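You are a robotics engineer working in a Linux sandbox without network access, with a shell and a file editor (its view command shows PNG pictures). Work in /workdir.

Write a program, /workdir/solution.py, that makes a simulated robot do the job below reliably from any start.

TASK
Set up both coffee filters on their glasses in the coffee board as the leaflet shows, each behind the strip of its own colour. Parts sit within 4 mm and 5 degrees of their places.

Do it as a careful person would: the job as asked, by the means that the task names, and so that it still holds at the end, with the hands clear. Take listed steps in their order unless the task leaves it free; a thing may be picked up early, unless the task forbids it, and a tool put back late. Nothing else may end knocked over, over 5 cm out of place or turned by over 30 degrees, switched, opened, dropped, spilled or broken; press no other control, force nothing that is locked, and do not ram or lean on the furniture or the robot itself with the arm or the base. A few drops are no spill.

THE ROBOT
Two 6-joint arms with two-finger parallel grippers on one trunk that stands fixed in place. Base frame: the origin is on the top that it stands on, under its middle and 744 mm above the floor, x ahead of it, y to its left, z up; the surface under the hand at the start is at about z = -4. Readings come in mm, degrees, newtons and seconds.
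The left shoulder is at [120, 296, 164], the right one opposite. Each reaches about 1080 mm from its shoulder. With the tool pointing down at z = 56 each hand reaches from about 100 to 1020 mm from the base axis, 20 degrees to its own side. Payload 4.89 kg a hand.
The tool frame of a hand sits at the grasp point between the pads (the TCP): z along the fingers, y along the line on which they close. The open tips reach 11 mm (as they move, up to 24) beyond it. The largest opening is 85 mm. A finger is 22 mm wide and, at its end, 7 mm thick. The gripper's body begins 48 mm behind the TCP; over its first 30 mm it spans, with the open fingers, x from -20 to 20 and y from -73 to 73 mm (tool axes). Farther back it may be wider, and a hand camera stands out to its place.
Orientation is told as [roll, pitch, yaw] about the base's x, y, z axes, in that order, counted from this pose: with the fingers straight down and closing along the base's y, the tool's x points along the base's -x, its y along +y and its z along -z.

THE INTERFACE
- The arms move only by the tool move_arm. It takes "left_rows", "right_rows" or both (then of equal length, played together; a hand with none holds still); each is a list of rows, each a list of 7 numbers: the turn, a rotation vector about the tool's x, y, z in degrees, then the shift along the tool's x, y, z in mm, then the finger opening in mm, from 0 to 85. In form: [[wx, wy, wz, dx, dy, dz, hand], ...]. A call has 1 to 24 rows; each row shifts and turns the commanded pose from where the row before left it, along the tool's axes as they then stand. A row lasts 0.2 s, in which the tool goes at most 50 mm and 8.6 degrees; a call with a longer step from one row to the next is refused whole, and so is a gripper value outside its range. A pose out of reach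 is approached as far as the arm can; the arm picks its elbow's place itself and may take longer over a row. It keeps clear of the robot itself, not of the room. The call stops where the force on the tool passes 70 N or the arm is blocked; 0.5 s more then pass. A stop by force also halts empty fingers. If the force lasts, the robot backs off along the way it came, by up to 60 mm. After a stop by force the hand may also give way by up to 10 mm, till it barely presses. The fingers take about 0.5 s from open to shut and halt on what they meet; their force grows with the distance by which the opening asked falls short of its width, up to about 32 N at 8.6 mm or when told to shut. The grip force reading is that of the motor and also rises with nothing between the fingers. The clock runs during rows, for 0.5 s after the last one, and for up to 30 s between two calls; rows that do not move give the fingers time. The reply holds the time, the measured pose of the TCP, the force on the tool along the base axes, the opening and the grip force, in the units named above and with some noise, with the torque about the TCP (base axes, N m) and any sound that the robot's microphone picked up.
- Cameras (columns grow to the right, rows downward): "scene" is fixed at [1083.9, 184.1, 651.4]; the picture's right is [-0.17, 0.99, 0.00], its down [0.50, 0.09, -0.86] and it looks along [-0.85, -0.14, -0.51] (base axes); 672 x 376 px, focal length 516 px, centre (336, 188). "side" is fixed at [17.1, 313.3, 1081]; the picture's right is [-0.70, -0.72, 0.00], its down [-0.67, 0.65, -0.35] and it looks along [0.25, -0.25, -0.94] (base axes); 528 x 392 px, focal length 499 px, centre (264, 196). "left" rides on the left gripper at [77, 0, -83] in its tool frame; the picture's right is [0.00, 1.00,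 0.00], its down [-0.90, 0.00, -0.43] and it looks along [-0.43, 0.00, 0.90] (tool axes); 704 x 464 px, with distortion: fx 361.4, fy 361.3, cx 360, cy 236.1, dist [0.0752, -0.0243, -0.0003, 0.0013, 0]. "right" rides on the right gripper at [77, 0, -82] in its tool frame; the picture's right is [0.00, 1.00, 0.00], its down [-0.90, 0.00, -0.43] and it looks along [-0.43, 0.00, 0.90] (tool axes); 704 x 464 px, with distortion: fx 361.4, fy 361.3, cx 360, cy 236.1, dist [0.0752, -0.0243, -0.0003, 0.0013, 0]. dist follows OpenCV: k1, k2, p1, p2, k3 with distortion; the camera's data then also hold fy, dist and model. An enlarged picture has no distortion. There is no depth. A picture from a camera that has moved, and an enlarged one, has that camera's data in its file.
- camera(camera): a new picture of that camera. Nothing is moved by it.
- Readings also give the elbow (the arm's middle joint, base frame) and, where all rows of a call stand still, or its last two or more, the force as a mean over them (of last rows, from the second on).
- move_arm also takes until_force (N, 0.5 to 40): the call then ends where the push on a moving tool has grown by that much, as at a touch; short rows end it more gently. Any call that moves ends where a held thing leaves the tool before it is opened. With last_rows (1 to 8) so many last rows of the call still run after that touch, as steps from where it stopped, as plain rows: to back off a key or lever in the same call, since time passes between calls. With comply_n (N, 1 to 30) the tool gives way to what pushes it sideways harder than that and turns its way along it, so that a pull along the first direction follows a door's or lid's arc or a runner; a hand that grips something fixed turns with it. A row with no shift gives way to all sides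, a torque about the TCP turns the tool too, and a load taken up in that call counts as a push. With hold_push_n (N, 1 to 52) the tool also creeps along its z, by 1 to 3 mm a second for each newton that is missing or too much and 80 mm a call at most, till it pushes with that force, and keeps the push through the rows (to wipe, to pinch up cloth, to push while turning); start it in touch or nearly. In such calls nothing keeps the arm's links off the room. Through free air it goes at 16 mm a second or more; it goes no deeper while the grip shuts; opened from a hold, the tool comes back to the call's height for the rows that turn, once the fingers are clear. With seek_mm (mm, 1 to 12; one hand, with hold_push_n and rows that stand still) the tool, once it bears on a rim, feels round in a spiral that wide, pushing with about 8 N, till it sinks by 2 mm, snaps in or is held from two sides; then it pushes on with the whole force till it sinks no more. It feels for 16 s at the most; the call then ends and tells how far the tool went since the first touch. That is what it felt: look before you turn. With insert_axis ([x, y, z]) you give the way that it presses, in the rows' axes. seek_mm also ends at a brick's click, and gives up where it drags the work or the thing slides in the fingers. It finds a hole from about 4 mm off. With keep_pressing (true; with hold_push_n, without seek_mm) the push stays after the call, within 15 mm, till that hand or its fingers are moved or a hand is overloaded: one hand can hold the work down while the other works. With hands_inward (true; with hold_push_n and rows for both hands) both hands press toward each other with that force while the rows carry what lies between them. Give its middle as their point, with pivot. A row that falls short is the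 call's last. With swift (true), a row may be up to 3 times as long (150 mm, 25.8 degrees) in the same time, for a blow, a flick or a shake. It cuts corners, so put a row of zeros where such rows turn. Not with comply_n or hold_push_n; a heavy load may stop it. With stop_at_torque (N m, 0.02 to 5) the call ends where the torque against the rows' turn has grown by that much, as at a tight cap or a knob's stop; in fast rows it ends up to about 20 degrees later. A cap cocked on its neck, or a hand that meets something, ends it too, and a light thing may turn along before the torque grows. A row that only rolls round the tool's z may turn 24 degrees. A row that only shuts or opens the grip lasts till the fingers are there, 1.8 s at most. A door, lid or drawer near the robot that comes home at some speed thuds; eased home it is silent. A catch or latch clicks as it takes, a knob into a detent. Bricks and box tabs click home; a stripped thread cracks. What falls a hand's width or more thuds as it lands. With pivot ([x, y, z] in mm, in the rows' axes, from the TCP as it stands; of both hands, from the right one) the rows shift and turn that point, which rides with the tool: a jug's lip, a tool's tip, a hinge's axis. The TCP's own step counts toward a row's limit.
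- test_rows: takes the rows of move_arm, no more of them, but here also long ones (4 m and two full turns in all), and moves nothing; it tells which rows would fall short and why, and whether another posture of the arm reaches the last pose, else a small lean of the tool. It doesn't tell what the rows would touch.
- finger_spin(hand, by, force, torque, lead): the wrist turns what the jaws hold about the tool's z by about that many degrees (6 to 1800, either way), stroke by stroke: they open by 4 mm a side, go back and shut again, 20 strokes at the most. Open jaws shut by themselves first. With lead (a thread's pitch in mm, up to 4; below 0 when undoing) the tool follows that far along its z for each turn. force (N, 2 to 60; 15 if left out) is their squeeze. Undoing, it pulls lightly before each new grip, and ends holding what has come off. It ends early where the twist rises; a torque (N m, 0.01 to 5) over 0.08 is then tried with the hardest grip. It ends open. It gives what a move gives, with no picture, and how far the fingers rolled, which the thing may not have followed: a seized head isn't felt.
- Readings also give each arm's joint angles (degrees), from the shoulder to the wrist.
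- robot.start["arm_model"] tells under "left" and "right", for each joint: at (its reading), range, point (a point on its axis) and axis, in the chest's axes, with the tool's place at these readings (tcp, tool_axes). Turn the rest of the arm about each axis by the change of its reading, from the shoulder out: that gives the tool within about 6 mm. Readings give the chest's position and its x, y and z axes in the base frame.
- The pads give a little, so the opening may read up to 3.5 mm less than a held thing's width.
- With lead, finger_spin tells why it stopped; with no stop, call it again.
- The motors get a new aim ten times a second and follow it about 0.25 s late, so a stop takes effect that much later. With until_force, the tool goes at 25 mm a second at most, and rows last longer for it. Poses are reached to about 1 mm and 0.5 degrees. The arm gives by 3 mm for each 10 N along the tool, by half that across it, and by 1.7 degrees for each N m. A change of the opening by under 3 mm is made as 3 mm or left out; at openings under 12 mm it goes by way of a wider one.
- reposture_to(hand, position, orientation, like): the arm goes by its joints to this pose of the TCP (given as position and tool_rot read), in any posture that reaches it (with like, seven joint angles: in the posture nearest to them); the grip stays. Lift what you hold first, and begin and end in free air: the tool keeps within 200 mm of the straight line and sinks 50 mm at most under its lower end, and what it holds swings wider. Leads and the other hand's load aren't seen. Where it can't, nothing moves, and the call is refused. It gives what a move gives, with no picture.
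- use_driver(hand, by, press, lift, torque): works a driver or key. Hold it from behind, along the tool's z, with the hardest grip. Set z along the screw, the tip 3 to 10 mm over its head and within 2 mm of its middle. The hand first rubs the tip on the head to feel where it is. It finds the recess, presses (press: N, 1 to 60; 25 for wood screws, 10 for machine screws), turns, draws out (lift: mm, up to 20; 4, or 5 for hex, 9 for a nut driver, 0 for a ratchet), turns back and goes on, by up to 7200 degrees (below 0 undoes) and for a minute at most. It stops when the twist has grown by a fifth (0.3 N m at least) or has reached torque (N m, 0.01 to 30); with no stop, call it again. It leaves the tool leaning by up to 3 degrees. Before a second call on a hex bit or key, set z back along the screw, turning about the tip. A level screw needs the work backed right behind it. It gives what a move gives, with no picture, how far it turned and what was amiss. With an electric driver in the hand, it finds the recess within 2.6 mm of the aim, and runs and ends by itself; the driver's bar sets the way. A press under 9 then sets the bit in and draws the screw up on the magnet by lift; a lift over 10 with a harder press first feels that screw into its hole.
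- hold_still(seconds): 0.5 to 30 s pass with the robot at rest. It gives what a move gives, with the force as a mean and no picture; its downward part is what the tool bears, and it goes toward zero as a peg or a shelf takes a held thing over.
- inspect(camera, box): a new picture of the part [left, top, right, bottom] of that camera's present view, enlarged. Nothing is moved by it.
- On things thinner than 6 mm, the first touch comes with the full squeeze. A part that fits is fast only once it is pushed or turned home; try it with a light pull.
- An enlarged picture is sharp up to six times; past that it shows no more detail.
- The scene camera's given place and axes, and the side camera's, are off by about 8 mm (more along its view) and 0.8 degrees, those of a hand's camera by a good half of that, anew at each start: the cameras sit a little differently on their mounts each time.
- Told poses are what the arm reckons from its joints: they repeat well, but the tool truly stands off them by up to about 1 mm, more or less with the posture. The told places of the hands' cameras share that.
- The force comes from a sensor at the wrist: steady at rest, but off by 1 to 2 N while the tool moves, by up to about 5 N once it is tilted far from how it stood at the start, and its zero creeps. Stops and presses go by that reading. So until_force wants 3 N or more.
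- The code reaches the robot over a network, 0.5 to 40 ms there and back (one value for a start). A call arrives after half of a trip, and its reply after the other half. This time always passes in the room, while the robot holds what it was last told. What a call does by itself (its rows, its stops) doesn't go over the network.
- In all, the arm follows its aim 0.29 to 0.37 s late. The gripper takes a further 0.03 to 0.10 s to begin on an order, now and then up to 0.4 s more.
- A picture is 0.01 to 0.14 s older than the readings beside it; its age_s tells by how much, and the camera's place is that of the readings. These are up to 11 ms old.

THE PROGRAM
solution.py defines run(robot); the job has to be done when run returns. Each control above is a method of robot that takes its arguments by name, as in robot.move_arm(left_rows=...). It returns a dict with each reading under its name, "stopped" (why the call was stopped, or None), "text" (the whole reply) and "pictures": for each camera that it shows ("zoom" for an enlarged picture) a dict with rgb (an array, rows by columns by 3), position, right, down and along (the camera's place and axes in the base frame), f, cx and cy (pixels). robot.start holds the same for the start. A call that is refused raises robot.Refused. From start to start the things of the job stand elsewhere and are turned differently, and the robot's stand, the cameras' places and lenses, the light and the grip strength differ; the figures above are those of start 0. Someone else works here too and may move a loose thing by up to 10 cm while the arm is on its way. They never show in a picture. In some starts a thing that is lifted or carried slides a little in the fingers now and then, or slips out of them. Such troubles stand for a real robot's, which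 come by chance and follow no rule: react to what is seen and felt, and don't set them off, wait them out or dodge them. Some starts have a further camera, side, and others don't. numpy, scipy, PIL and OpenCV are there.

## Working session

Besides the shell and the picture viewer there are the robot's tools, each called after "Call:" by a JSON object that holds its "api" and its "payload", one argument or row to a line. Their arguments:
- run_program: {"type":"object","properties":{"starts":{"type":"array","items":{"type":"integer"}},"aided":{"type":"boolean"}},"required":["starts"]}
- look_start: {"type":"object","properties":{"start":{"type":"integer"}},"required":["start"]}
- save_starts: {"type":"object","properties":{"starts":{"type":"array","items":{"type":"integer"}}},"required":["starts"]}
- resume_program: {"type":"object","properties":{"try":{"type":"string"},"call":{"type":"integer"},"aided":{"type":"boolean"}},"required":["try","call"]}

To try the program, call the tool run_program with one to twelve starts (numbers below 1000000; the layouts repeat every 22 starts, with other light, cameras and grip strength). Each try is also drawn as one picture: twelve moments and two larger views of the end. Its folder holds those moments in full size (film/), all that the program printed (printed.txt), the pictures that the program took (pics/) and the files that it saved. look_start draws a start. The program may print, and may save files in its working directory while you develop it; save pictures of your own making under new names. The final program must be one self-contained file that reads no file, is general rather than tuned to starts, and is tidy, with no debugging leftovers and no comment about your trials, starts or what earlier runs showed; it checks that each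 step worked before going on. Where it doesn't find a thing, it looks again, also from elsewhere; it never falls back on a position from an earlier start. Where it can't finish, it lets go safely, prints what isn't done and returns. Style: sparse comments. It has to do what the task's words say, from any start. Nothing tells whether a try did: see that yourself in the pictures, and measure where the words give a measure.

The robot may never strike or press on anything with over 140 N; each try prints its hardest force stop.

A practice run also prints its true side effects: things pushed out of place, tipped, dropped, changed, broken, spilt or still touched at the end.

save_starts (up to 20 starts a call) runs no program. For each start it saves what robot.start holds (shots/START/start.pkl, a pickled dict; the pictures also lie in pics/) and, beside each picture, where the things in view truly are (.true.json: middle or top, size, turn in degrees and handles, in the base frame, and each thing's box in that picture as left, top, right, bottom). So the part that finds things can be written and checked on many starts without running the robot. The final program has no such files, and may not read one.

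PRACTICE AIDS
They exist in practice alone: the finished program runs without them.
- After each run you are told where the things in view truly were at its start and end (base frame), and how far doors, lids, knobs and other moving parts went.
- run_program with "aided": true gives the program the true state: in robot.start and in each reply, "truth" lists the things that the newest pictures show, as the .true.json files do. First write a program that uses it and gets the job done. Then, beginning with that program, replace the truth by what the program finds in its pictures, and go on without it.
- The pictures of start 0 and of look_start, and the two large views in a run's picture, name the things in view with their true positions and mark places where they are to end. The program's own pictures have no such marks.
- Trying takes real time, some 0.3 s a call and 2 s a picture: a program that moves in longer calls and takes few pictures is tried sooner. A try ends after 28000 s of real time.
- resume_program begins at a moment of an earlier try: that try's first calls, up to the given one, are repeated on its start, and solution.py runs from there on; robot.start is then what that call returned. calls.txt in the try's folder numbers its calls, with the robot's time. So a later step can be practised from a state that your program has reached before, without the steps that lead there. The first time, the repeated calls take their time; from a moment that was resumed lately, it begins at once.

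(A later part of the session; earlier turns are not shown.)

```bash
cd /workdir && cat src/30_view.py src/50_outline.py src/52_detect.py src/53_lying.py
```

```text
# ---------------------------------------------------------------- pictures

CONTRASTS = np.array([[0.33, 1.2, 0.4], [0.34, -1.2, 0.4], [0.33, 0.0, -0.8]], np.float32)
FAINT = 0.006  # a slope that is as likely grain as an edge


class View:
    """A picture and its camera. The mount (shift, turn, change of focal length) corrects the told camera."""

    def __init__(self, picture, mount, blockers):
        self.mount, self.blockers = mount, blockers
        self.told_place = np.array(picture["position"], float)
        self.told_axes = np.array([picture[key] for key in ("right", "down", "along")], float).T
        self.focal = np.array([picture["f"], picture.get("fy", picture["f"])], float)
        self.centre = np.array([picture["cx"], picture["cy"]], float) - 0.5
        self.dist = np.array(picture.get("dist", np.zeros(5)), float)
        self.rgb = np.asarray(picture["rgb"], np.uint8)
        self.tensors = {}

    @property
    def place(self):
        return self.told_place + self.told_axes @ self.mount[:3]

    @property
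    def axes(self):
        return self.told_axes @ cv2.Rodrigues(np.radians(self.mount[3:6]))[0]

    def project(self, points):
        local = (np.asarray(points, float) - self.place) @ self.axes
        depth = np.maximum(local[..., 2], 1.0)
        x, y = local[..., 0] / depth, local[..., 1] / depth
        k1, k2, p1, p2, k3 = self.dist
        r2 = x * x + y * y
        gain = 1 + r2 * (k1 + r2 * (k2 + r2 * k3))
        bent = np.stack([x * gain + 2 * p1 * x * y + p2 * (r2 + 2 * x * x),
                         y * gain + 2 * p2 * x * y + p1 * (r2 + 2 * y * y)], -1)
        return np.where(r2[..., None] < 2.5, bent, -9) * self.focal * (1 + self.mount[6]) + self.centre

    def bare(self):
        """A copy that does not share the bulky edge images."""
        view = copy.copy(self)
        view.tensors = {}
        return view

    def from_tool(self, place, axes):
        """The same picture in the tool's frame, in which the camera has this place and these axes."""
        view = copy.copy(self)
        view.robot_depth, view.table_tone = self.robot_depth, self.table_tone
        view.told_place, view.told_axes = place, axes
        return view

    def scale(self, point):
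        """Pixels per mm at a point."""
        return self.focal[0] / max((point - self.told_place) @ self.told_axes[:, 2], 1.0)

    def sees(self, points, border=3):
        """Which points lie in the picture and are not hidden by the robot."""
        points = np.asarray(points, float)
        pixels = self.project(points)
        inside = ((pixels > border) & (pixels < np.array(self.rgb.shape[1::-1]) - 1 - border)).all(-1)
        return inside & (sample(self.robot_depth, pixels, cv2.INTER_NEAREST) > length(points - self.place))

    @cached_property
    def robot_depth(self):
        depth = np.full(self.rgb.shape[:2], 1e5, np.float32)
        for corners in sorted(self.blockers, key=lambda c: -length(c.mean(0) - self.place)):
            local = (corners - self.place) @ self.axes
            if local[:, 2].max() > 20 and not ((local.min(0) < 0) & (local.max(0) > 0)).all():
                flat = local[:, :2] / np.maximum(local[:, 2:], 10)
                flat *= 1 + self.dist[0] * np.minimum(length(flat), 0.85)[:, None] ** 2
                hull = cv2.convexHull((flat * self.focal + self.centre).astype(np.int32))
                cv2.fillConvexPoly(depth, hull, float(length(local.mean(0))))
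        return depth

    @cached_property
    def tones(self):
        """Redness, blueness and brightness of each pixel, as logarithms."""
        red, green, blue = cv2.split(np.log(cv2.GaussianBlur(self.rgb.astype(np.float32), (0, 0), 0.8) + 6))
        return cv2.merge([red - green, blue - green, green])

    @cached_property
    def table_tone(self):
        """The commonest green among the places where the table may be."""
        spots = grid(np.arange(-100, 600, 6), np.arange(-650, 650, 6), [0])
        tones = sample(self.tones, self.project(spots[self.sees(spots)]))
        tones = np.vstack([tones, self.tones[::40, ::40].reshape(-1, 3)])
        weights = np.clip(-0.02 - tones[:, 0], 0.002, 0.1) * (tones[:, 1] < 0.02) * (tones[:, 2] > 3.8)
        counts, reds, blues = np.histogram2d(*tones[:, :2].T, 60, [[-0.9, 0.3]] * 2, weights=weights)
        i, j = np.unravel_index(ndimage.gaussian_filter(counts, 1.5).argmax(), counts.shape)
        off = length(tones[:, :2] - [reds[i] + 0.01, blues[j] + 0.01])
        return np.median(tones[off <= max(0.08, off.min())], 0)

    @cached_property
    def contrasts(self):
        return np.sqrt((self.rgb + np.float32(6)) / np.exp(self.table_tone[2])) @ CONTRASTS

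    def slopes(self, blur):
        if blur not in self.tensors:
            self.tensors[blur] = edge_tensor(self.contrasts, blur)
        return self.tensors[blur]

    def tone(self, points):
        """The tones at points, counted from the table's."""
        return sample(self.tones, self.project(points)) - self.table_tone


def edge_tensor(image, blur):
    """The colour gradient's structure tensor: its trace, and its direction as a doubled angle."""
    image = cv2.GaussianBlur(image, (0, 0), blur)
    dx, dy = (cv2.Sobel(image, -1, k, 1 - k, scale=blur / 8) for k in (1, 0))
    xx, yy, xy = (sum(cv2.split(product)) for product in (dx * dx, dy * dy, dx * dy))
    return cv2.merge([xx + yy, xx - yy, 2 * xy])


def sample(image, pixels, how=cv2.INTER_LINEAR):
    flat = np.asarray(pixels, np.float32).reshape(-1, 2)
    padded = np.zeros((len(flat) // 1024 + 1, 1024, 2), np.float32)
    padded.reshape(-1, 2)[:len(flat)] = flat
    values = cv2.remap(image, padded, None, how, borderMode=cv2.BORDER_REPLICATE)
    return values.reshape(-1, *image.shape[2:])[:len(flat)].reshape(pixels.shape[:-1] + image.shape[2:])


def is_table(tone):
    red, blue, bright = np.moveaxis(tone, -1, 0)
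    return (red > -0.16) & (red + 0.35 * blue < 0.09) & (blue > -0.2) & (blue < 0.14) & (bright > -0.8)


def is_wood(tone):
    red, blue, bright = np.moveaxis(tone, -1, 0)
    return (red + 0.4 * blue > 0.33) & (blue > -0.55) & (bright > -1.15) & (bright < 0.3)


def is_paper(tone):
    red, blue, bright = np.moveaxis(tone, -1, 0)
    return (red + 0.35 * blue > 0.12) & (red < 0.42) & (bright > -0.3)


# ---------------------------------------------------------------- outlines

# Circular edges (radius, height, face): face is 1 where the edge bounds an upper face, -1 for a lower one.
# The first is the rim by which the part is located.
CIRCLES = {GLASS: [(28.9, 74.5, 1), (26.4, 74.5, 1)],
           PLATE: [(39.9, 20.7, 1), (38.2, 20.7, 1), (28.1, 17.7, 1)],
           CHAMBER: [(23.7, 52.3, 1), (27.3, 54.3, 1), (25.7, 0.5, -1)],
           PRESS: [(22.9, 3.5, 1), (5.7, 31.0, 1)],
           LID: [(29.3, 7.0, 1), (7.8, 25.0, 1), (7.5, 15.0, -1)]}
# Walls (radius and height below, radius and height above).
WALLS = {GLASS: (25.5, 0, 28.6, 73), PLATE: (39.5, 10, 39.7, 21), CHAMBER: (26.2, 0, 26.2, 52),
         PRESS: (5.8, 18, 5.8, 31), LID: (7.9, 15, 7.9, 25)}
COMPASS = heading(np.arange(0.0, 360, 10))


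def rim_height(kind):
    return CIRCLES[kind][0][1]


def rim_of(part):
    return part.foot + rim_height(part.kind) * part.axis


def part_outline(kind, feet, axes, eye, spacing=3.0):
    """Edge points, their tangents and whether they face the eye, for many poses of a part."""
    feet, axes = np.broadcast_arrays(np.atleast_2d(feet), axes)
    high = np.sum((eye - feet) * axes, 1)[:, None]
    toward = eye - feet - high * axes + 1e-6
    out = length(toward)[:, None]
    points, tangents, shown = [], [], []
    for radius, height, face in CIRCLES[kind]:
        angles = np.linspace(0, 360, int(2 * np.pi * radius / spacing), endpoint=False)
        ring = radius * heading(angles) + height * UP
        points.append(np.broadcast_to(ring, (len(feet), *ring.shape)))
        tangents.append(np.broadcast_to(heading(angles + 90), points[-1].shape))
        shown.append((face * (high - height) > 0) | (ring[:, 0] * out > radius ** 2) | (kind is GLASS))
    r0, h0, r1, h1 = WALLS[kind]
    shares = np.linspace(0.1, 0.9, int((h1 - h0) / spacing / 1.5) + 1)[:, None]
    for side in (-1, 1):
        limb = heading(side * np.degrees(np.arccos(np.minimum(r1 / out, 1))))
        points.append((r0 + (r1 - r0) * shares) * limb + (h0 + (h1 - h0) * shares) * UP)
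        tangents.append(np.broadcast_to(unit((r1 - r0) * limb + (h1 - h0) * UP), points[-1].shape))
        shown.append(np.broadcast_to(np.clip(2 * (out - r1) / np.hypot(out, high), 0, 1), points[-1].shape[:2]))
    points, tangents, shown = (np.concatenate(column, 1) for column in (points, tangents, shown))
    for radius, height, _ in CIRCLES[kind] * (kind is not GLASS):
        t = (height - points[..., 2]) / (high - points[..., 2] + 1e-6)
        crossing = np.hypot(points[..., 0] + t * (out - points[..., 0]), points[..., 1] * (1 - t))
        shown = shown * ~((t > 0) & (t < 1) & (crossing < radius - 0.5) & (abs(height - points[..., 2]) > 5))
    frames = np.stack([unit(toward), np.cross(axes, unit(toward)), axes], 1)
    return feet[:, None] + points @ frames, tangents @ frames, shown


def board_outline(frames, eye):
    def rectangle(middle, half, sides=range(4)):
        for k in sides:
            normal, tangent = heading(90.0 * k), heading(90.0 * k + 90)
            for offset in np.arange(3 - half[1 - k % 2], half[1 - k % 2] - 2, 4):
                yield middle + half[k % 2] * normal + offset * tangent, tangent

    local = into_frame(frames[0], eye)
    edges = [*rectangle(BOARD[2] * UP, BOARD),
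             *rectangle(0 * UP, BOARD, [k for k in range(4) if local @ heading(90.0 * k) > BOARD[k % 2] + 20])]
    for x in (-RECESS_X, RECESS_X):
        edges += rectangle(np.array([x, STRIP_Y, BOARD[2]]), STRIP)
        edges += [([x, 0, BOARD[2]] + RECESS_RADIUS * heading(a), heading(a + 90)) for a in np.arange(0.0, 360, 8)]
    points, tangents = np.array(edges).swapaxes(0, 1)
    return (from_frame(frames[:, None], points), from_frame(frames[:, None] * [0, 0, 0, 1], tangents),
            np.ones((len(frames), len(points))))


def edge_match(view, outline, blur):
    """For each outline: how strong the edges under it are, which share of it they bear out, which share is seen."""
    points, tangents, shown = outline
    pixels = view.project(points)
    dx, dy = np.moveaxis(unit(view.project(points + tangents) - pixels), -1, 0)
    trace, cosine, sine = np.moveaxis(sample(view.slopes(blur), pixels), -1, 0)
    across = (cosine * (dy * dy - dx * dx) - 2 * sine * dx * dy) / (trace + FAINT ** 2)
    agreement = np.maximum(across, 0) ** 3
    seen = shown * view.sees(points)
    total = np.maximum(seen.sum(1), 0.3 * shown.sum(1))
    return ((seen * agreement * trace ** 0.3).sum(1) / total, (seen * agreement).sum(1) / total,
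            seen.sum(1) / shown.sum(1))


def sight_frame(view, point, radius):
    """Steps that move a thing's outline by about a pixel: two across the line of sight and one along it."""
    ray = point - view.place
    right = unit(np.cross(view.axes[:, 1], ray))
    return np.array([right, np.cross(unit(ray), right), ray / radius]) / view.scale(point)


def fit_outline(view, kind, posed, guesses, blur, tries=2):
    """Fits a part's outline; posed turns shifts of about a pixel each into feet and axes."""
    def match(shifts, blur=0.8, spacing=3.0):
        return edge_match(view, part_outline(kind, *posed(shifts), view.place, spacing), blur)

    def refined(start):
        if blur > 2:
            start, _ = climb(lambda shifts: match(shifts, blur, 6.0)[0], start, [blur] * len(start), 2)
        return climb(lambda shifts: match(shifts)[0], start, [min(blur, 1.6)] * len(start), 6)

    rough = np.concatenate([match(some, blur, 6.0)[0] for some in np.array_split(guesses, len(guesses) // 2000 + 1)])
    best, _ = max(map(refined, guesses[np.argsort(-rough)[:tries]]), key=lambda pair: pair[1])
    feet, axes = np.broadcast_arrays(*posed(best[None]))
    return Part(kind, feet[0], axis=axes[0], support=match(best[None])[1][0])


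def fit_part(view, kind, foot, reach):
    """Fits an upright part within reach of a guess."""
    rim = foot + rim_height(kind) * UP
    steps, scale = sight_frame(view, rim, kind.radius), view.scale(rim)
    limits = np.array([reach + 2, reach + 2, 0.04 * kind.radius]) * scale
    blur = 0.8 if reach * scale < 9 else 1.6
    offsets = spaced(reach * scale, 1.8 * blur)
    return fit_outline(view, kind, lambda shifts: (foot + np.clip(shifts, -limits, limits) @ steps, UP),
                       grid(offsets, offsets, [0]), blur)


def fit_board(view, frame, reach):
    """Fits the board near a guess. Gives its frame and the share of its edges that the picture bears out."""
    steps, scale = np.eye(4), view.scale(frame[:3])
    steps[:3, :3] = sight_frame(view, frame[:3] + BOARD[2] * UP, 100.0)
    steps[3] *= 0.6 / scale
    best = np.zeros(4)
    for blur, stride, rounds in ((4.0, reach * scale / 3, 3), (1.6, 2.0, 2), (0.8, 0.8, 5)):
        def score(shifts):
            return edge_match(view, board_outline(frame + shifts @ steps, view.place), blur)[0]

        best, _ = climb(score, best, [stride] * 4, rounds)
    frame = frame + best @ steps
    _, support, seen = edge_match(view, board_outline(frame[None], view.place), 0.8)
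    return frame, support[0] * (seen[0] > 0.4)


def find_rings(view, level):
    """Where a picture shows a ring like the rim of a part that stands at this level: (kind, foot) pairs."""
    eye, size = view.place, 800
    height = eye[2] - level
    step = height / 330
    offsets = (np.arange(0, size, 8) + 3.5 - size / 2) * step
    coarse = view.project(grid(eye[0] + offsets, eye[1] + offsets, [level])).reshape(size // 8, -1, 2)
    trace, cosine, sine = cv2.split(edge_tensor(sample(view.contrasts, cv2.resize(coarse, (size, size))), 0.9))
    for kind in KINDS:
        radius, rim, _ = CIRCLES[kind][0]
        if height < rim + 70:
            continue
        pitch = step * (height - rim) / height
        span = int(radius / pitch) + 3
        rows, columns = np.mgrid[-span:span + 1, -span:span + 1]
        ring = np.exp(-(np.hypot(rows, columns) - radius / pitch) ** 2 / 1.5)
        ring = ring / ring.sum() * np.exp(2j * np.arctan2(rows, columns))
        score = sum(cv2.filter2D(term / (trace + FAINT ** 2), -1, kernel)
                    for term, kernel in ((cosine, ring.real), (sine, ring.imag)))
        for cell in np.argwhere((score > 0.3) & (score == cv2.dilate(score, np.ones((span, span))))):
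            yield kind, np.r_[eye[:2] + (cell - size / 2) * pitch, level]


def ring_tones(view, foot, radii, height):
    """The tones that are to be seen on circles round an upright part's axis."""
    points = foot + np.multiply.outer(radii, COMPASS).reshape(-1, 3) + height * UP
    seen = view.sees(points)
    return view.tone(points[seen] if seen.any() else points)


def metal_tones(view, kind, foot):
    radii, height = {PLATE: ((14, 22, 33), 14), CHAMBER: ((25.3, 26.2), 54.5), PRESS: ((11, 15, 19), 3),
                     LID: ((16, 21, 26), 10)}[kind]
    return ring_tones(view, foot, radii, height)


def colour_of(tones):
    return "gold" if np.percentile(tones[:, 0] - tones[:, 1], 70) > 0.3 else "silver"


def looks_like(view, kind, foot):
    """A glass has a dark rim, a chamber a dark inside and a lid a dark knob; plates and presses are all metal."""
    def brightness(radii, height, share=50):
        return np.percentile(ring_tones(view, foot, radii, height)[:, 2], share)

    if kind is GLASS:
        inner, *rim, outer = view.tone(foot + np.multiply.outer([23, 27, 28.5, 32], COMPASS) + 74.5 * UP)[..., 2]
        red, blue, bright = np.median(ring_tones(view, foot, (6, 14, 20), 74.5), 0)
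        return (np.median(np.minimum(inner, outer) - np.minimum(*rim)) > 0.1 and bright > -0.8
                and np.hypot(red, blue) < 0.16)
    metal = metal_tones(view, kind, foot)
    dull = np.percentile(metal[:, 2], 25)
    if kind is CHAMBER:
        return brightness((4, 10, 15, 20), 52, 80) < min(-0.8, dull - 0.5)
    if is_table(metal).mean() > 0.4 or dull < -1.4 or is_table(ring_tones(view, foot, [kind.radius + 8], 5)).mean() < 0.2:
        return False
    return (brightness((2, 4.5), kind.height - 4) < dull - 0.2) == (kind is LID)


def in_view(view, part):
    """The share of an upright part's rim that a picture takes in."""
    return view.sees(rim_of(part) + part.kind.radius * COMPASS).mean() * (unit(view.place - rim_of(part))[2] > 0.35)


def overlap(view, one, another):
    apart = length(np.cross(rim_of(another) - rim_of(one), unit(view.place - rim_of(one))))
    return apart < 0.6 * (one.kind.radius + another.kind.radius)


def find_parts(view, level, allowed):
    """The parts that a picture shows standing at this level, at places that are allowed."""
    found = []
    for kind, foot in find_rings(view, level):
        if in_view(view, Part(kind, foot)) > 0.55 and allowed(Part(kind, foot)) and looks_like(view, kind, foot):
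            part = fit_part(view, kind, foot, 2.5)
            if part.support > 0.55 and looks_like(view, kind, part.foot):
                part.colour = "" if kind is GLASS else colour_of(metal_tones(view, kind, part.foot))
                found.append(part)
    return [part for part in found if not any(one.support > part.support and overlap(view, one, part) for one in found)]


# Parts that may land on their side, with the height of the ring that tells their two ends apart.
ROLLERS = {GLASS: 12.0, CHAMBER: 40.0}
LYING = 87.5  # how far their axis then leans


def lying_match(view, kind, middles, axes):
    """For many poses of a part on its side: how well its tint fills the silhouette, how well glints run along it,
    and how much plainer its ring is at the one end than at the other."""
    middles, axes = middles[:, None], axes[:, None]
    limb = unit(np.cross(axes, view.place - middles))
    toward, high = np.cross(limb, axes), np.sum((view.place - middles) * axes, -1, keepdims=True)

    def surface(heights, angles, grown=0.0, facing=1.0):
        height, angle = grid(heights, np.radians(angles)).T[..., None]
        radial = np.sin(angle) * limb + np.cos(angle) * facing * toward
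        radius = np.interp(height, WALLS[kind][1::2], WALLS[kind][::2]) + grown
        return middles + (height - kind.height / 2) * axes + radius * radial, np.cross(axes, radial)

    def border(grown):
        half = kind.height / 2
        ends = [surface([half + end * (half + grown)], spaced(60, 12), 0, np.sign(half - end * high))[0] for end in (-1, 1)]
        walls = surface(half + spaced(half - 6, 4), (-90, 90), grown)[0]
        return view.tone(np.concatenate([walls, *ends], 1))

    def edges(points, tangents):
        return edge_match(view, (points, tangents, np.ones(points.shape[:2])), 1.6)

    top = surface(np.linspace(8, kind.height - 8, 4), spaced(50, 10))[0]
    inside, outside = (np.hstack([border(2 * way), border(5 * way)]) for way in (-1, 1))
    table = np.median(outside, 1)
    body, inner, outer = (np.clip(length((tones - table[:, None])[..., :2]) / 0.05 - 0.3, 0, 1).mean(1)
                          for tones in (view.tone(top), inside, outside))
    ring, plain = (edges(*surface(height + spaced(3, 1.5), spaced(70, 10), -1))[0]
                   for height in (ROLLERS[kind], kind.height - ROLLERS[kind]))
    return np.array([(body * inner - outer) * (length(table[:, :2]) < 0.18), edges(top, axes)[1],
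                     (ring - plain) / (ring + plain + 0.004)])


def fit_lying(view, kind, middle, reach):
    """Fits a part on its side within reach of a guess at its middle."""
    def posed(places):
        return middle + places * [1, 1, 0], unit(heading(places[:, 2]) + UP / np.tan(np.radians(LYING)))

    def score(places):
        return [1, 0.5, 0.2] @ lying_match(view, kind, *posed(places))

    guesses = grid(spaced(reach, 5), spaced(reach, 5), np.arange(0, 360, 15))
    best, _ = max((climb(score, guess, [2.5, 2.5, 6], 4) for guess in guesses[np.argsort(-score(guesses))[:4]]),
                  key=lambda pair: pair[1])
    (centre,), (axis,) = posed(best[None])
    filled, glints, _ = lying_match(view, kind, centre[None], axis[None])[:, 0]
    colour = "" if kind is GLASS else colour_of(ring_tones(view, centre, (8, 16), 0))
    return Part(kind, centre - kind.height / 2 * axis, colour, axis, filled * (glints > 0.08))


def find_lying(view, kind, level, allowed):
    """The best sign that a picture gives of a part of this kind on its side, as a list of one or none."""
    offsets = spaced(view.place[2] - level, 4)
    cells = grid(view.place[0] + offsets, view.place[1] + offsets, [level + kind.radius - 1.5])
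    cells = cells.reshape(len(offsets), -1, 3)
    hues = ndimage.gaussian_filter(view.tone(cells)[..., :2], (1, 1, 0))
    tint = np.minimum(length(hues - ndimage.grey_opening(hues, (23, 23, 1))) / 0.06, 1) * view.sees(cells)
    blob = ndimage.gaussian_filter(tint, 4) - 0.5 * ndimage.gaussian_filter(tint, 10)
    found = [fit_lying(view, kind, middle, 20) for middle in cells[(blob > 0.35) & (blob == ndimage.maximum_filter(blob, 7))]
             if allowed(middle)]
    found = [part for part in found if part.support > (0.5 if kind is GLASS else 0.58) and allowed(part.middle)]
    return sorted(found, key=lambda part: part.support)[-1:]
```

```bash
cd /workdir && cat src/54_imprint.py src/65_eyes.py src/75_grasp.py src/78_pilot.py
```

```text
class Imprint:
    """How a part looks between the fingers, so that a slide can be measured later. All in the tool's frame."""

    # Besides the rims: sieves and lower edges (radii from and to, height, degrees to either side of the camera).
    BANDS = {GLASS: [(24.5, 26.5, 0, 55)], PLATE: [(0, 17, 12.5, 180)], CHAMBER: [(24.7, 26.7, 0.5, 55)],
             PRESS: [(8, 21, 2.5, 180)], LID: []}

    def __init__(self, view, part):
        bands = [(radius - 1.8, radius + 1, height, 180) for radius, height, face in CIRCLES[part.kind] if face > 0]
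        points = np.vstack([radius * heading(spaced(span, 30 / radius)) + height * UP
                            for low, high, height, span in bands + self.BANDS[part.kind]
                            for radius in np.arange(high, low, -0.35)])
        across = unit(np.cross(part.axis, view.place - part.foot))
        points = part.foot + points @ [np.cross(across, part.axis), across, part.axis]
        weights = length(self.edges(view, points, 0.8)) ** 2 * view.sees(points) + 1e-9
        self.points = np.random.default_rng(0).choice(points, 1200, p=weights / weights.sum())
        self.looks = {blur: self.edges(view, self.points, blur) for blur in (0.8, 2.4)}
        self.part, self.shift = part, np.zeros(4)

    @staticmethod
    def edges(view, points, blur):
        tensor = sample(view.slopes(blur), view.project(points))
        return tensor[..., 1:] / (tensor[..., :1] + 4 * FAINT ** 2) ** 0.85

    def follow(self, view):
        """The part as it lies now, and how well that matches the picture."""
        part, rim, seen = self.part, rim_of(self.part), view.sees(self.points)
        steps, scale = sight_frame(view, rim, part.kind.radius), view.scale(rim)
        steps[:2] = np.array([[0, 1, 0], 1.6 * part.axis]) / scale
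        turn, pinch = 1.4 / (part.kind.radius * scale), (tip_reach(part.kind.width) - 6) * UP

        def moved(points, shifts):
            turns = Rotation.from_rotvec(shifts[:, 3:] * [0, -turn, 0]).as_matrix()
            return (points - rim) @ turns + (rim + shifts[:, :3] @ steps)[:, None]

        def match(shifts, blur=0.8, count=None):
            before, now = self.looks[blur][seen][:count], self.edges(view, moved(self.points[seen][:count], shifts), blur)
            alike = np.sum(before * now, (1, 2)) / np.sqrt(np.sum(before ** 2) * np.sum(now ** 2, (1, 2)) + 1e-9)
            slides = moved(pinch[None], shifts)[:, 0] - pinch
            return alike - (1 - alike) * length(np.c_[slides * [0.06, 0, 0.036], 2.2 * turn * shifts[:, 3]])

        # A greater change has to match clearly better to be believed.
        best, likeness = climb(match, self.shift, [2, 1, 0, 0], 5)
        for far in (False, True):
            guesses = best[None]
            if far and likeness < 0.8:
                guesses = grid([best[0], -part.foot[1] * scale], spaced(14 * scale, 3), spaced(12, 4), spaced(0.9 / turn, 4))
                rough = np.concatenate([match(some, 2.4, 150) for some in np.array_split(guesses, 20)])
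                guesses = guesses[np.argsort(-rough)[:5]]
            for shift, better in (climb(match, guess, [2] * 4, 7) for guess in guesses):
                if better > likeness + 0.05:
                    best, likeness = shift, better
        self.shift = best
        foot, top = moved(np.array([part.foot, part.foot + part.axis]), best[None])[0]
        return Part(part.kind, foot, part.colour, top - foot), likeness


# ---------------------------------------------------------------- looking

class Eyes:
    """Keeps the space up to date with what the cameras show."""

    def __init__(self, arms, space):
        self.arms, self.space, self.survey = arms, space, Survey()
        self.cameras, self.recesses, self.spots, self.imprints, self.views = {}, {}, {}, {}, []
        self.sought = None  # the kind of a part that is lost
        self.sighted, self.missed = [], []  # what the latest picture showed, and what it should have shown

    def view(self, camera, picture):
        arms = self.arms
        hulls = robot_hulls({hand: arms.pose(hand) for hand in SIDES}, {hand: arms.gap(hand) for hand in SIDES}, camera)
        for hand, load in self.space.loads.items():
            place, axes = arms.frame(hand)
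            hulls.append(place + part_spheres(load)[:, :3] @ axes.T)
        return View(picture, self.survey.mounts.get(camera, np.zeros(7)), hulls)

    def picture(self, hand):
        return self.view(hand, self.arms.robot.camera(camera=hand)["pictures"][hand])

    def begin(self):
        space = self.space
        views = {camera: self.view(camera, picture) for camera, picture in self.arms.reading["pictures"].items()}
        self.views = [view.bare() for view in views.values()]
        space.table, space.table_half = find_table(self.views, space.level)
        space.set_walls()
        for hand in SIDES:
            view, (place, axes) = views.get(hand) or self.picture(hand), self.arms.frame(hand)
            self.cameras[hand] = (view.told_place - place) @ axes, axes.T @ view.told_axes
            self.study(hand, view)

    def look(self, hand):
        view = self.picture(hand)
        if len(self.views) < 12:
            self.views.append(view.bare())
        self.study(hand, view)
        return view

    def study(self, hand, view):
        space, count = self.space, len(self.survey.sightings)
        self.sighted, self.missed = [], []
        self.watch_board(hand, view)
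        if space.board is not None and space.leaflet is None:
            self.locate_leaflet()
            space.set_walls()
        self.watch_parts(hand, view)
        self.watch_fallen(view)
        if self.sighted:
            self.update(len(self.survey.sightings) - count)

    def update(self, fresh):
        space, spots = self.space, self.survey.adjust(fresh)
        for part in space.parts:
            part.foot = np.r_[spots.get(part, part.foot[:2]), part.foot[2] - space.level + self.survey.level]
        space.level = self.survey.level
        if space.board is not None:
            a, b = spots[-RECESS_X], spots[RECESS_X]
            space.board = np.r_[(a + b) / 2, space.level, bearing(b - a)]
        self.spots = spots

    def locate_leaflet(self):
        self.space.leaflet = find_leaflet(self.views, self.space.board)

    def recess(self, colour):
        return self.spots[self.recesses[colour]]

    def watch_board(self, hand, view):
        space, support = self.space, 0.0
        tops = grid([-RECESS_X, RECESS_X], [0], [BOARD[2]])
        if space.board is not None and view.sees(from_frame(space.board, tops)).any():
            frame, support = fit_board(view, space.board, 10)
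        guess = find_board(view, space.level) if support < 0.6 else None
        if guess is not None:
            elsewhere, better = fit_board(view, guess, 12)
            if better > max(0.6, support + 0.15) and read_strips(view, elsewhere):
                frame, support, self.recesses = elsewhere, better, read_strips(view, elsewhere)
                self.move_board(frame)
        if support > 0.45:
            self.sighted.append("board")
            for top, point in zip(tops, from_frame(frame, tops)):
                if view.sees(point) or top[0] not in self.survey.marks:
                    self.survey.add(top[0], hand, view, point, BOARD[2], 0.005)

    def move_board(self, frame):
        space = self.space
        for key in (*self.recesses.values(), *space.placed()):
            self.survey.marks.pop(key, None)
        for part in space.placed():
            part.foot[:2] = from_frame(frame, into_frame(space.board, part.foot))[:2]
        space.board = frame

    def watch_parts(self, hand, view):
        space, placed = self.space, self.space.placed()

        def note(part, seen):
            part.support = max(part.support, seen.support)
            self.sighted.append(part)
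            self.survey.add(part, hand, view, rim_of(seen), rim_of(part)[2] - space.level, 0.025)

        def allowed(part):
            return space.has_room_for(part.foot) and not any(overlap(view, one, part) for one in placed)

        strangers = []
        for seen in find_parts(view, space.level, allowed):
            same = [part for part in space.loose(seen.kind) if space.stands(part) and length(part.foot - seen.foot) < 40]
            if not same:
                same.append(Part(seen.kind, np.r_[seen.foot[:2], space.level]))
                strangers += same
            same[0].colour = seen.colour
            note(same[0], seen)
        for part in space.exposed():
            # A chamber's rim is lost among its plate's circles from straight above; only from there is a press seen.
            steep = unit(view.place - rim_of(part))[2]
            hazy = part in placed and {CHAMBER: steep > 0.96, PRESS: steep < 0.98}.get(part.kind)
            if part not in self.sighted and in_view(view, part) > 0.55 and not hazy:
                seen = fit_part(view, part.kind, part.foot, 3.0)
                if seen.support > 0.5:
                    note(part, seen)
                else:
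                    self.missed.append(part)
        moved = [part for new in strangers for part in space.loose(new.kind, new.colour)
                 if part in self.missed and length(part.foot - new.foot) < 130]
        space.parts[:] = [part for part in space.parts if part not in moved] + strangers
        space.weed(self.missed)

    def watch_fallen(self, view):
        """Follows parts that lie on their side, and looks for a lost one on its side or on top of the board."""
        space, kind = self.space, self.sought

        def plain(middle):
            return view.sees(middle + 30 * COMPASS).mean() > 0.8 and 140 < length(view.place - middle) < 520

        def apart(middle):
            ray = unit(view.place - middle)
            return all(length(np.cross(part.middle - middle, ray)) > part.kind.radius + 15 for part in space.parts)

        for part in space.parts:
            if not part.upright and plain(part.middle):
                seen = fit_lying(view, part.kind, part.middle, 15)
                if seen.support > 0.4:
                    part.foot, part.axis = seen.foot, seen.axis
                elif seen.support < 0.25:
                    self.missed.append(part)
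        if kind is not None and space.board is not None:
            top = space.level + BOARD[2]
            for part in find_parts(view, top, lambda part: part.kind is kind and apart(part.middle)
                                   and to_box(part.foot, space.board, BOARD) < 1):
                part.foot[2] = top
                space.parts.append(part)
        if kind in ROLLERS:
            space.parts += find_lying(view, kind, space.level, lambda middle: plain(middle) and apart(middle)
                                      and space.has_room_for(middle - kind.radius * UP))

    def imprint(self, hand, view, part):
        """Remembers how a part looks between the open fingers, and gives it in the tool's frame."""
        camera_place, camera_axes = self.cameras[hand]
        axes = view.told_axes @ camera_axes.T
        load = Part(part.kind, camera_place + (part.foot - view.told_place) @ axes, part.colour, part.axis @ axes)
        self.imprints[hand] = Imprint(view.from_tool(*self.cameras[hand]), load)
        return load

    def check_load(self, hand):
        """Measures how the held part lies in the fingers."""
        load, likeness = self.imprints[hand].follow(self.picture(hand).from_tool(*self.cameras[hand]))
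        if likeness < 0.3:
            raise Trouble("it is not to be seen in the fingers")
        self.space.loads[hand] = load
        return load


# ---------------------------------------------------------------- choosing poses

YAWS = np.arange(-180.0, 180.0, 10.0)


def raised(poses, height):
    return poses + np.multiply.outer(height, [0, 0, 1, 0, 0])


def placing(in_tool, point, turns):
    """The poses, one for each (yaw, tilt), that bring a point of the tool's frame to a point of the room."""
    poses = np.zeros(np.shape(turns)[:-1] + (5,))
    poses[..., 3:] = turns
    poses[..., :3] = point - tool_axes(poses) @ in_tool
    return poses


def as_held(kind, tilt):
    """An upright part in the tool's frame, when it is gripped at this tilt."""
    axes = tool_axes(np.array([0, 0, 0, 0, tilt], float))
    lean = np.radians(abs(tilt))
    back = min(kind.height - kind.grip, 20.0) / 2
    pinch = max(kind.grip + back, 3 + back * np.cos(lean) + 11 * np.sin(lean) + (10 if kind is LID else 0))
    return Part(kind, (tip_reach(kind.width) - back) * UP - pinch * UP @ axes, axis=UP @ axes)


def upright_tilt(load):
    """The tilt at which a hand holds its load upright."""
    return np.degrees(np.arctan2(load.axis[0], -load.axis[2]))


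def pick_turns(part, tilt):
    """The (yaw, tilt) pairs at which a hand may grip a part that is to hang upright at this tilt."""
    if part.upright:
        return grid(YAWS, [tilt])
    return grid([bearing(-np.sign(tilt) * part.axis)], [tilt - np.sign(tilt) * LYING])


def hover_height(kind):
    """From the grip up to where the fingertips clear every loose part."""
    return GLASS.height + 25 - kind.grip


def pick_poses(part, load, turns):
    """(pose, stage) arrays from the hover down to the grip."""
    grips = placing(load.foot, part.foot, turns)
    return np.stack([raised(grips, share * hover_height(part.kind)) for share in (1, 0.7, 0.4, 0.2, 0)], -2)


def place_poses(seat, load, turns):
    """(pose, stage) arrays from the hover down to the seat."""
    homes = placing(load.foot, seat, turns)
    return np.stack([raised(homes, height) for height in (load.kind.entry + 30, load.kind.entry, 0)], -2)


def sight_poses(point, distance, turns, angle=12.0, aside=0.0):
    """Poses from which the hand's camera sees a point, so far toward the fingers and so far to the side."""
    ray = unit(np.tan(np.radians([-angle, aside, 45])))
    return placing(CAMERA_PLACE + distance * ray, point, turns)


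def spread_poses(hand, reaches, heights, rolls, tilts=(0,)):
    """Poses all round an arm's base."""
    out, swing, z, roll, tilt = grid(reaches, np.arange(-160, 161, 16), heights, rolls, tilts).T
    return unwound(hand, np.c_[(shoulder(hand) + out[:, None] * heading(swing))[:, :2], z, swing + roll, tilt])


def in_sight(poses, points):
    """(pose, point) array: which points the hand's camera would see well, from above."""
    axes = tool_axes(poses)
    rays = unit(points - (poses[:, :3] + axes @ CAMERA_PLACE)[:, None])
    x, y, z = np.moveaxis(rays @ axes, -1, 0)
    return (rays[..., 2] < -0.78) & (x < 0.02 * z) & (x > -0.52 * z) & (abs(y) < 0.72 * z)


class Pilot:
    """Takes a hand to a pose by a clear way, with the other arm out of it."""

    def __init__(self, arms, space):
        self.arms, self.space = arms, space

    def clearance(self, hand, poses, gap=None, load=None, skip=()):
        """The room at poses of any shape, the other arm left aside."""
        gap = self.arms.gap(hand) if gap is None else gap
        room = self.space.clearance(hand, poses.reshape(-1, 5), gap, load or self.space.loads.get(hand), skip=skip)
        return room.min(1).reshape(poses.shape[:-1])

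    def route(self, hand, goal, idle):
        return self.space.route(hand, self.arms.pose(hand), goal, self.arms.gap(hand), self.space.loads.get(hand), idle)

    def drive(self, hand, goal, then=()):
        path = self.route(hand, goal, self.arms.pose(other(hand)))
        if not self.arms.reaches(hand, path + [unwound(hand, pose) for pose in then[-1:]]):
            raise NoWay(f"the {hand} arm does not reach {goal[:3].round()}")
        try:
            self.arms.follow(hand, path, 30.0 if hand in self.space.loads else 42.0)
        except Bump as bump:
            self.space.bumps[hand].append(bump.pose)
            if len(self.space.bumps[hand]) > 2:
                raise Impasse(f"the {hand} arm keeps meeting something") from bump
            raise

    def go(self, hand, goal, then=()):
        """then: poses that are to follow, for which room is made as well."""
        path = self.route(hand, goal, None)
        way = np.vstack([np.linspace(a, b, int(travel(a, b) / 70) + 2) for a, b in zip(path, path[1:])])
        self.make_way(hand, np.array([path[0], goal, *then]), way)
        self.drive(hand, goal, then)

    def go_to_first(self, hand, goals):
        for goal in goals[:4]:
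            with suppress(NoWay):
                self.go(hand, goal)
                return goal
        raise NoWay(f"the {hand} arm gets to none of the poses that would do")

    def make_way(self, hand, stops, way):
        idle = other(hand)
        centres, radii, *_ = arm_spheres(hand, np.vstack([stops, way]), 85.0, self.space.loads.get(hand))
        centres, radii = centres[:, radii > 7], radii[radii > 7]

        def merit(pose):
            room = (to_capsules(centres, arm_capsules(idle, pose)) - radii).min(1)
            return min(room[:len(stops)].min(), 70) + 0.3 * np.clip(room.min(), 0, 70)

        here = self.arms.pose(idle)
        present = merit(here)
        if present > 75:
            return
        poses = spread_poses(idle, (330, 430, 540, 680), (330, 470, 600), (20 * SIDES[idle],))
        poses = poses[self.clearance(idle, poses) > 8]
        aside = np.minimum(length(poses[:, :2] - way[len(way) // 2, :2]), 600)
        merits = np.array([merit(pose) for pose in poses])
        order = np.argsort(0.004 * travel(poses, here) - 0.02 * aside - merits)
        for k in order[merits[order] > present + 3][:4]:
            with suppress(NoWay):
                self.drive(idle, poses[k])
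                return

    def best(self, hand, poses, extra=0.0, least=3.0):
        """The poses that are clear, the roomiest and nearest first."""
        poses = unwound(hand, poses)
        room = self.clearance(hand, poses)
        order = np.argsort(0.02 * travel(poses, self.arms.pose(hand)) - np.minimum(room, 20) + extra)
        return poses[order[room[order] > least]]
```

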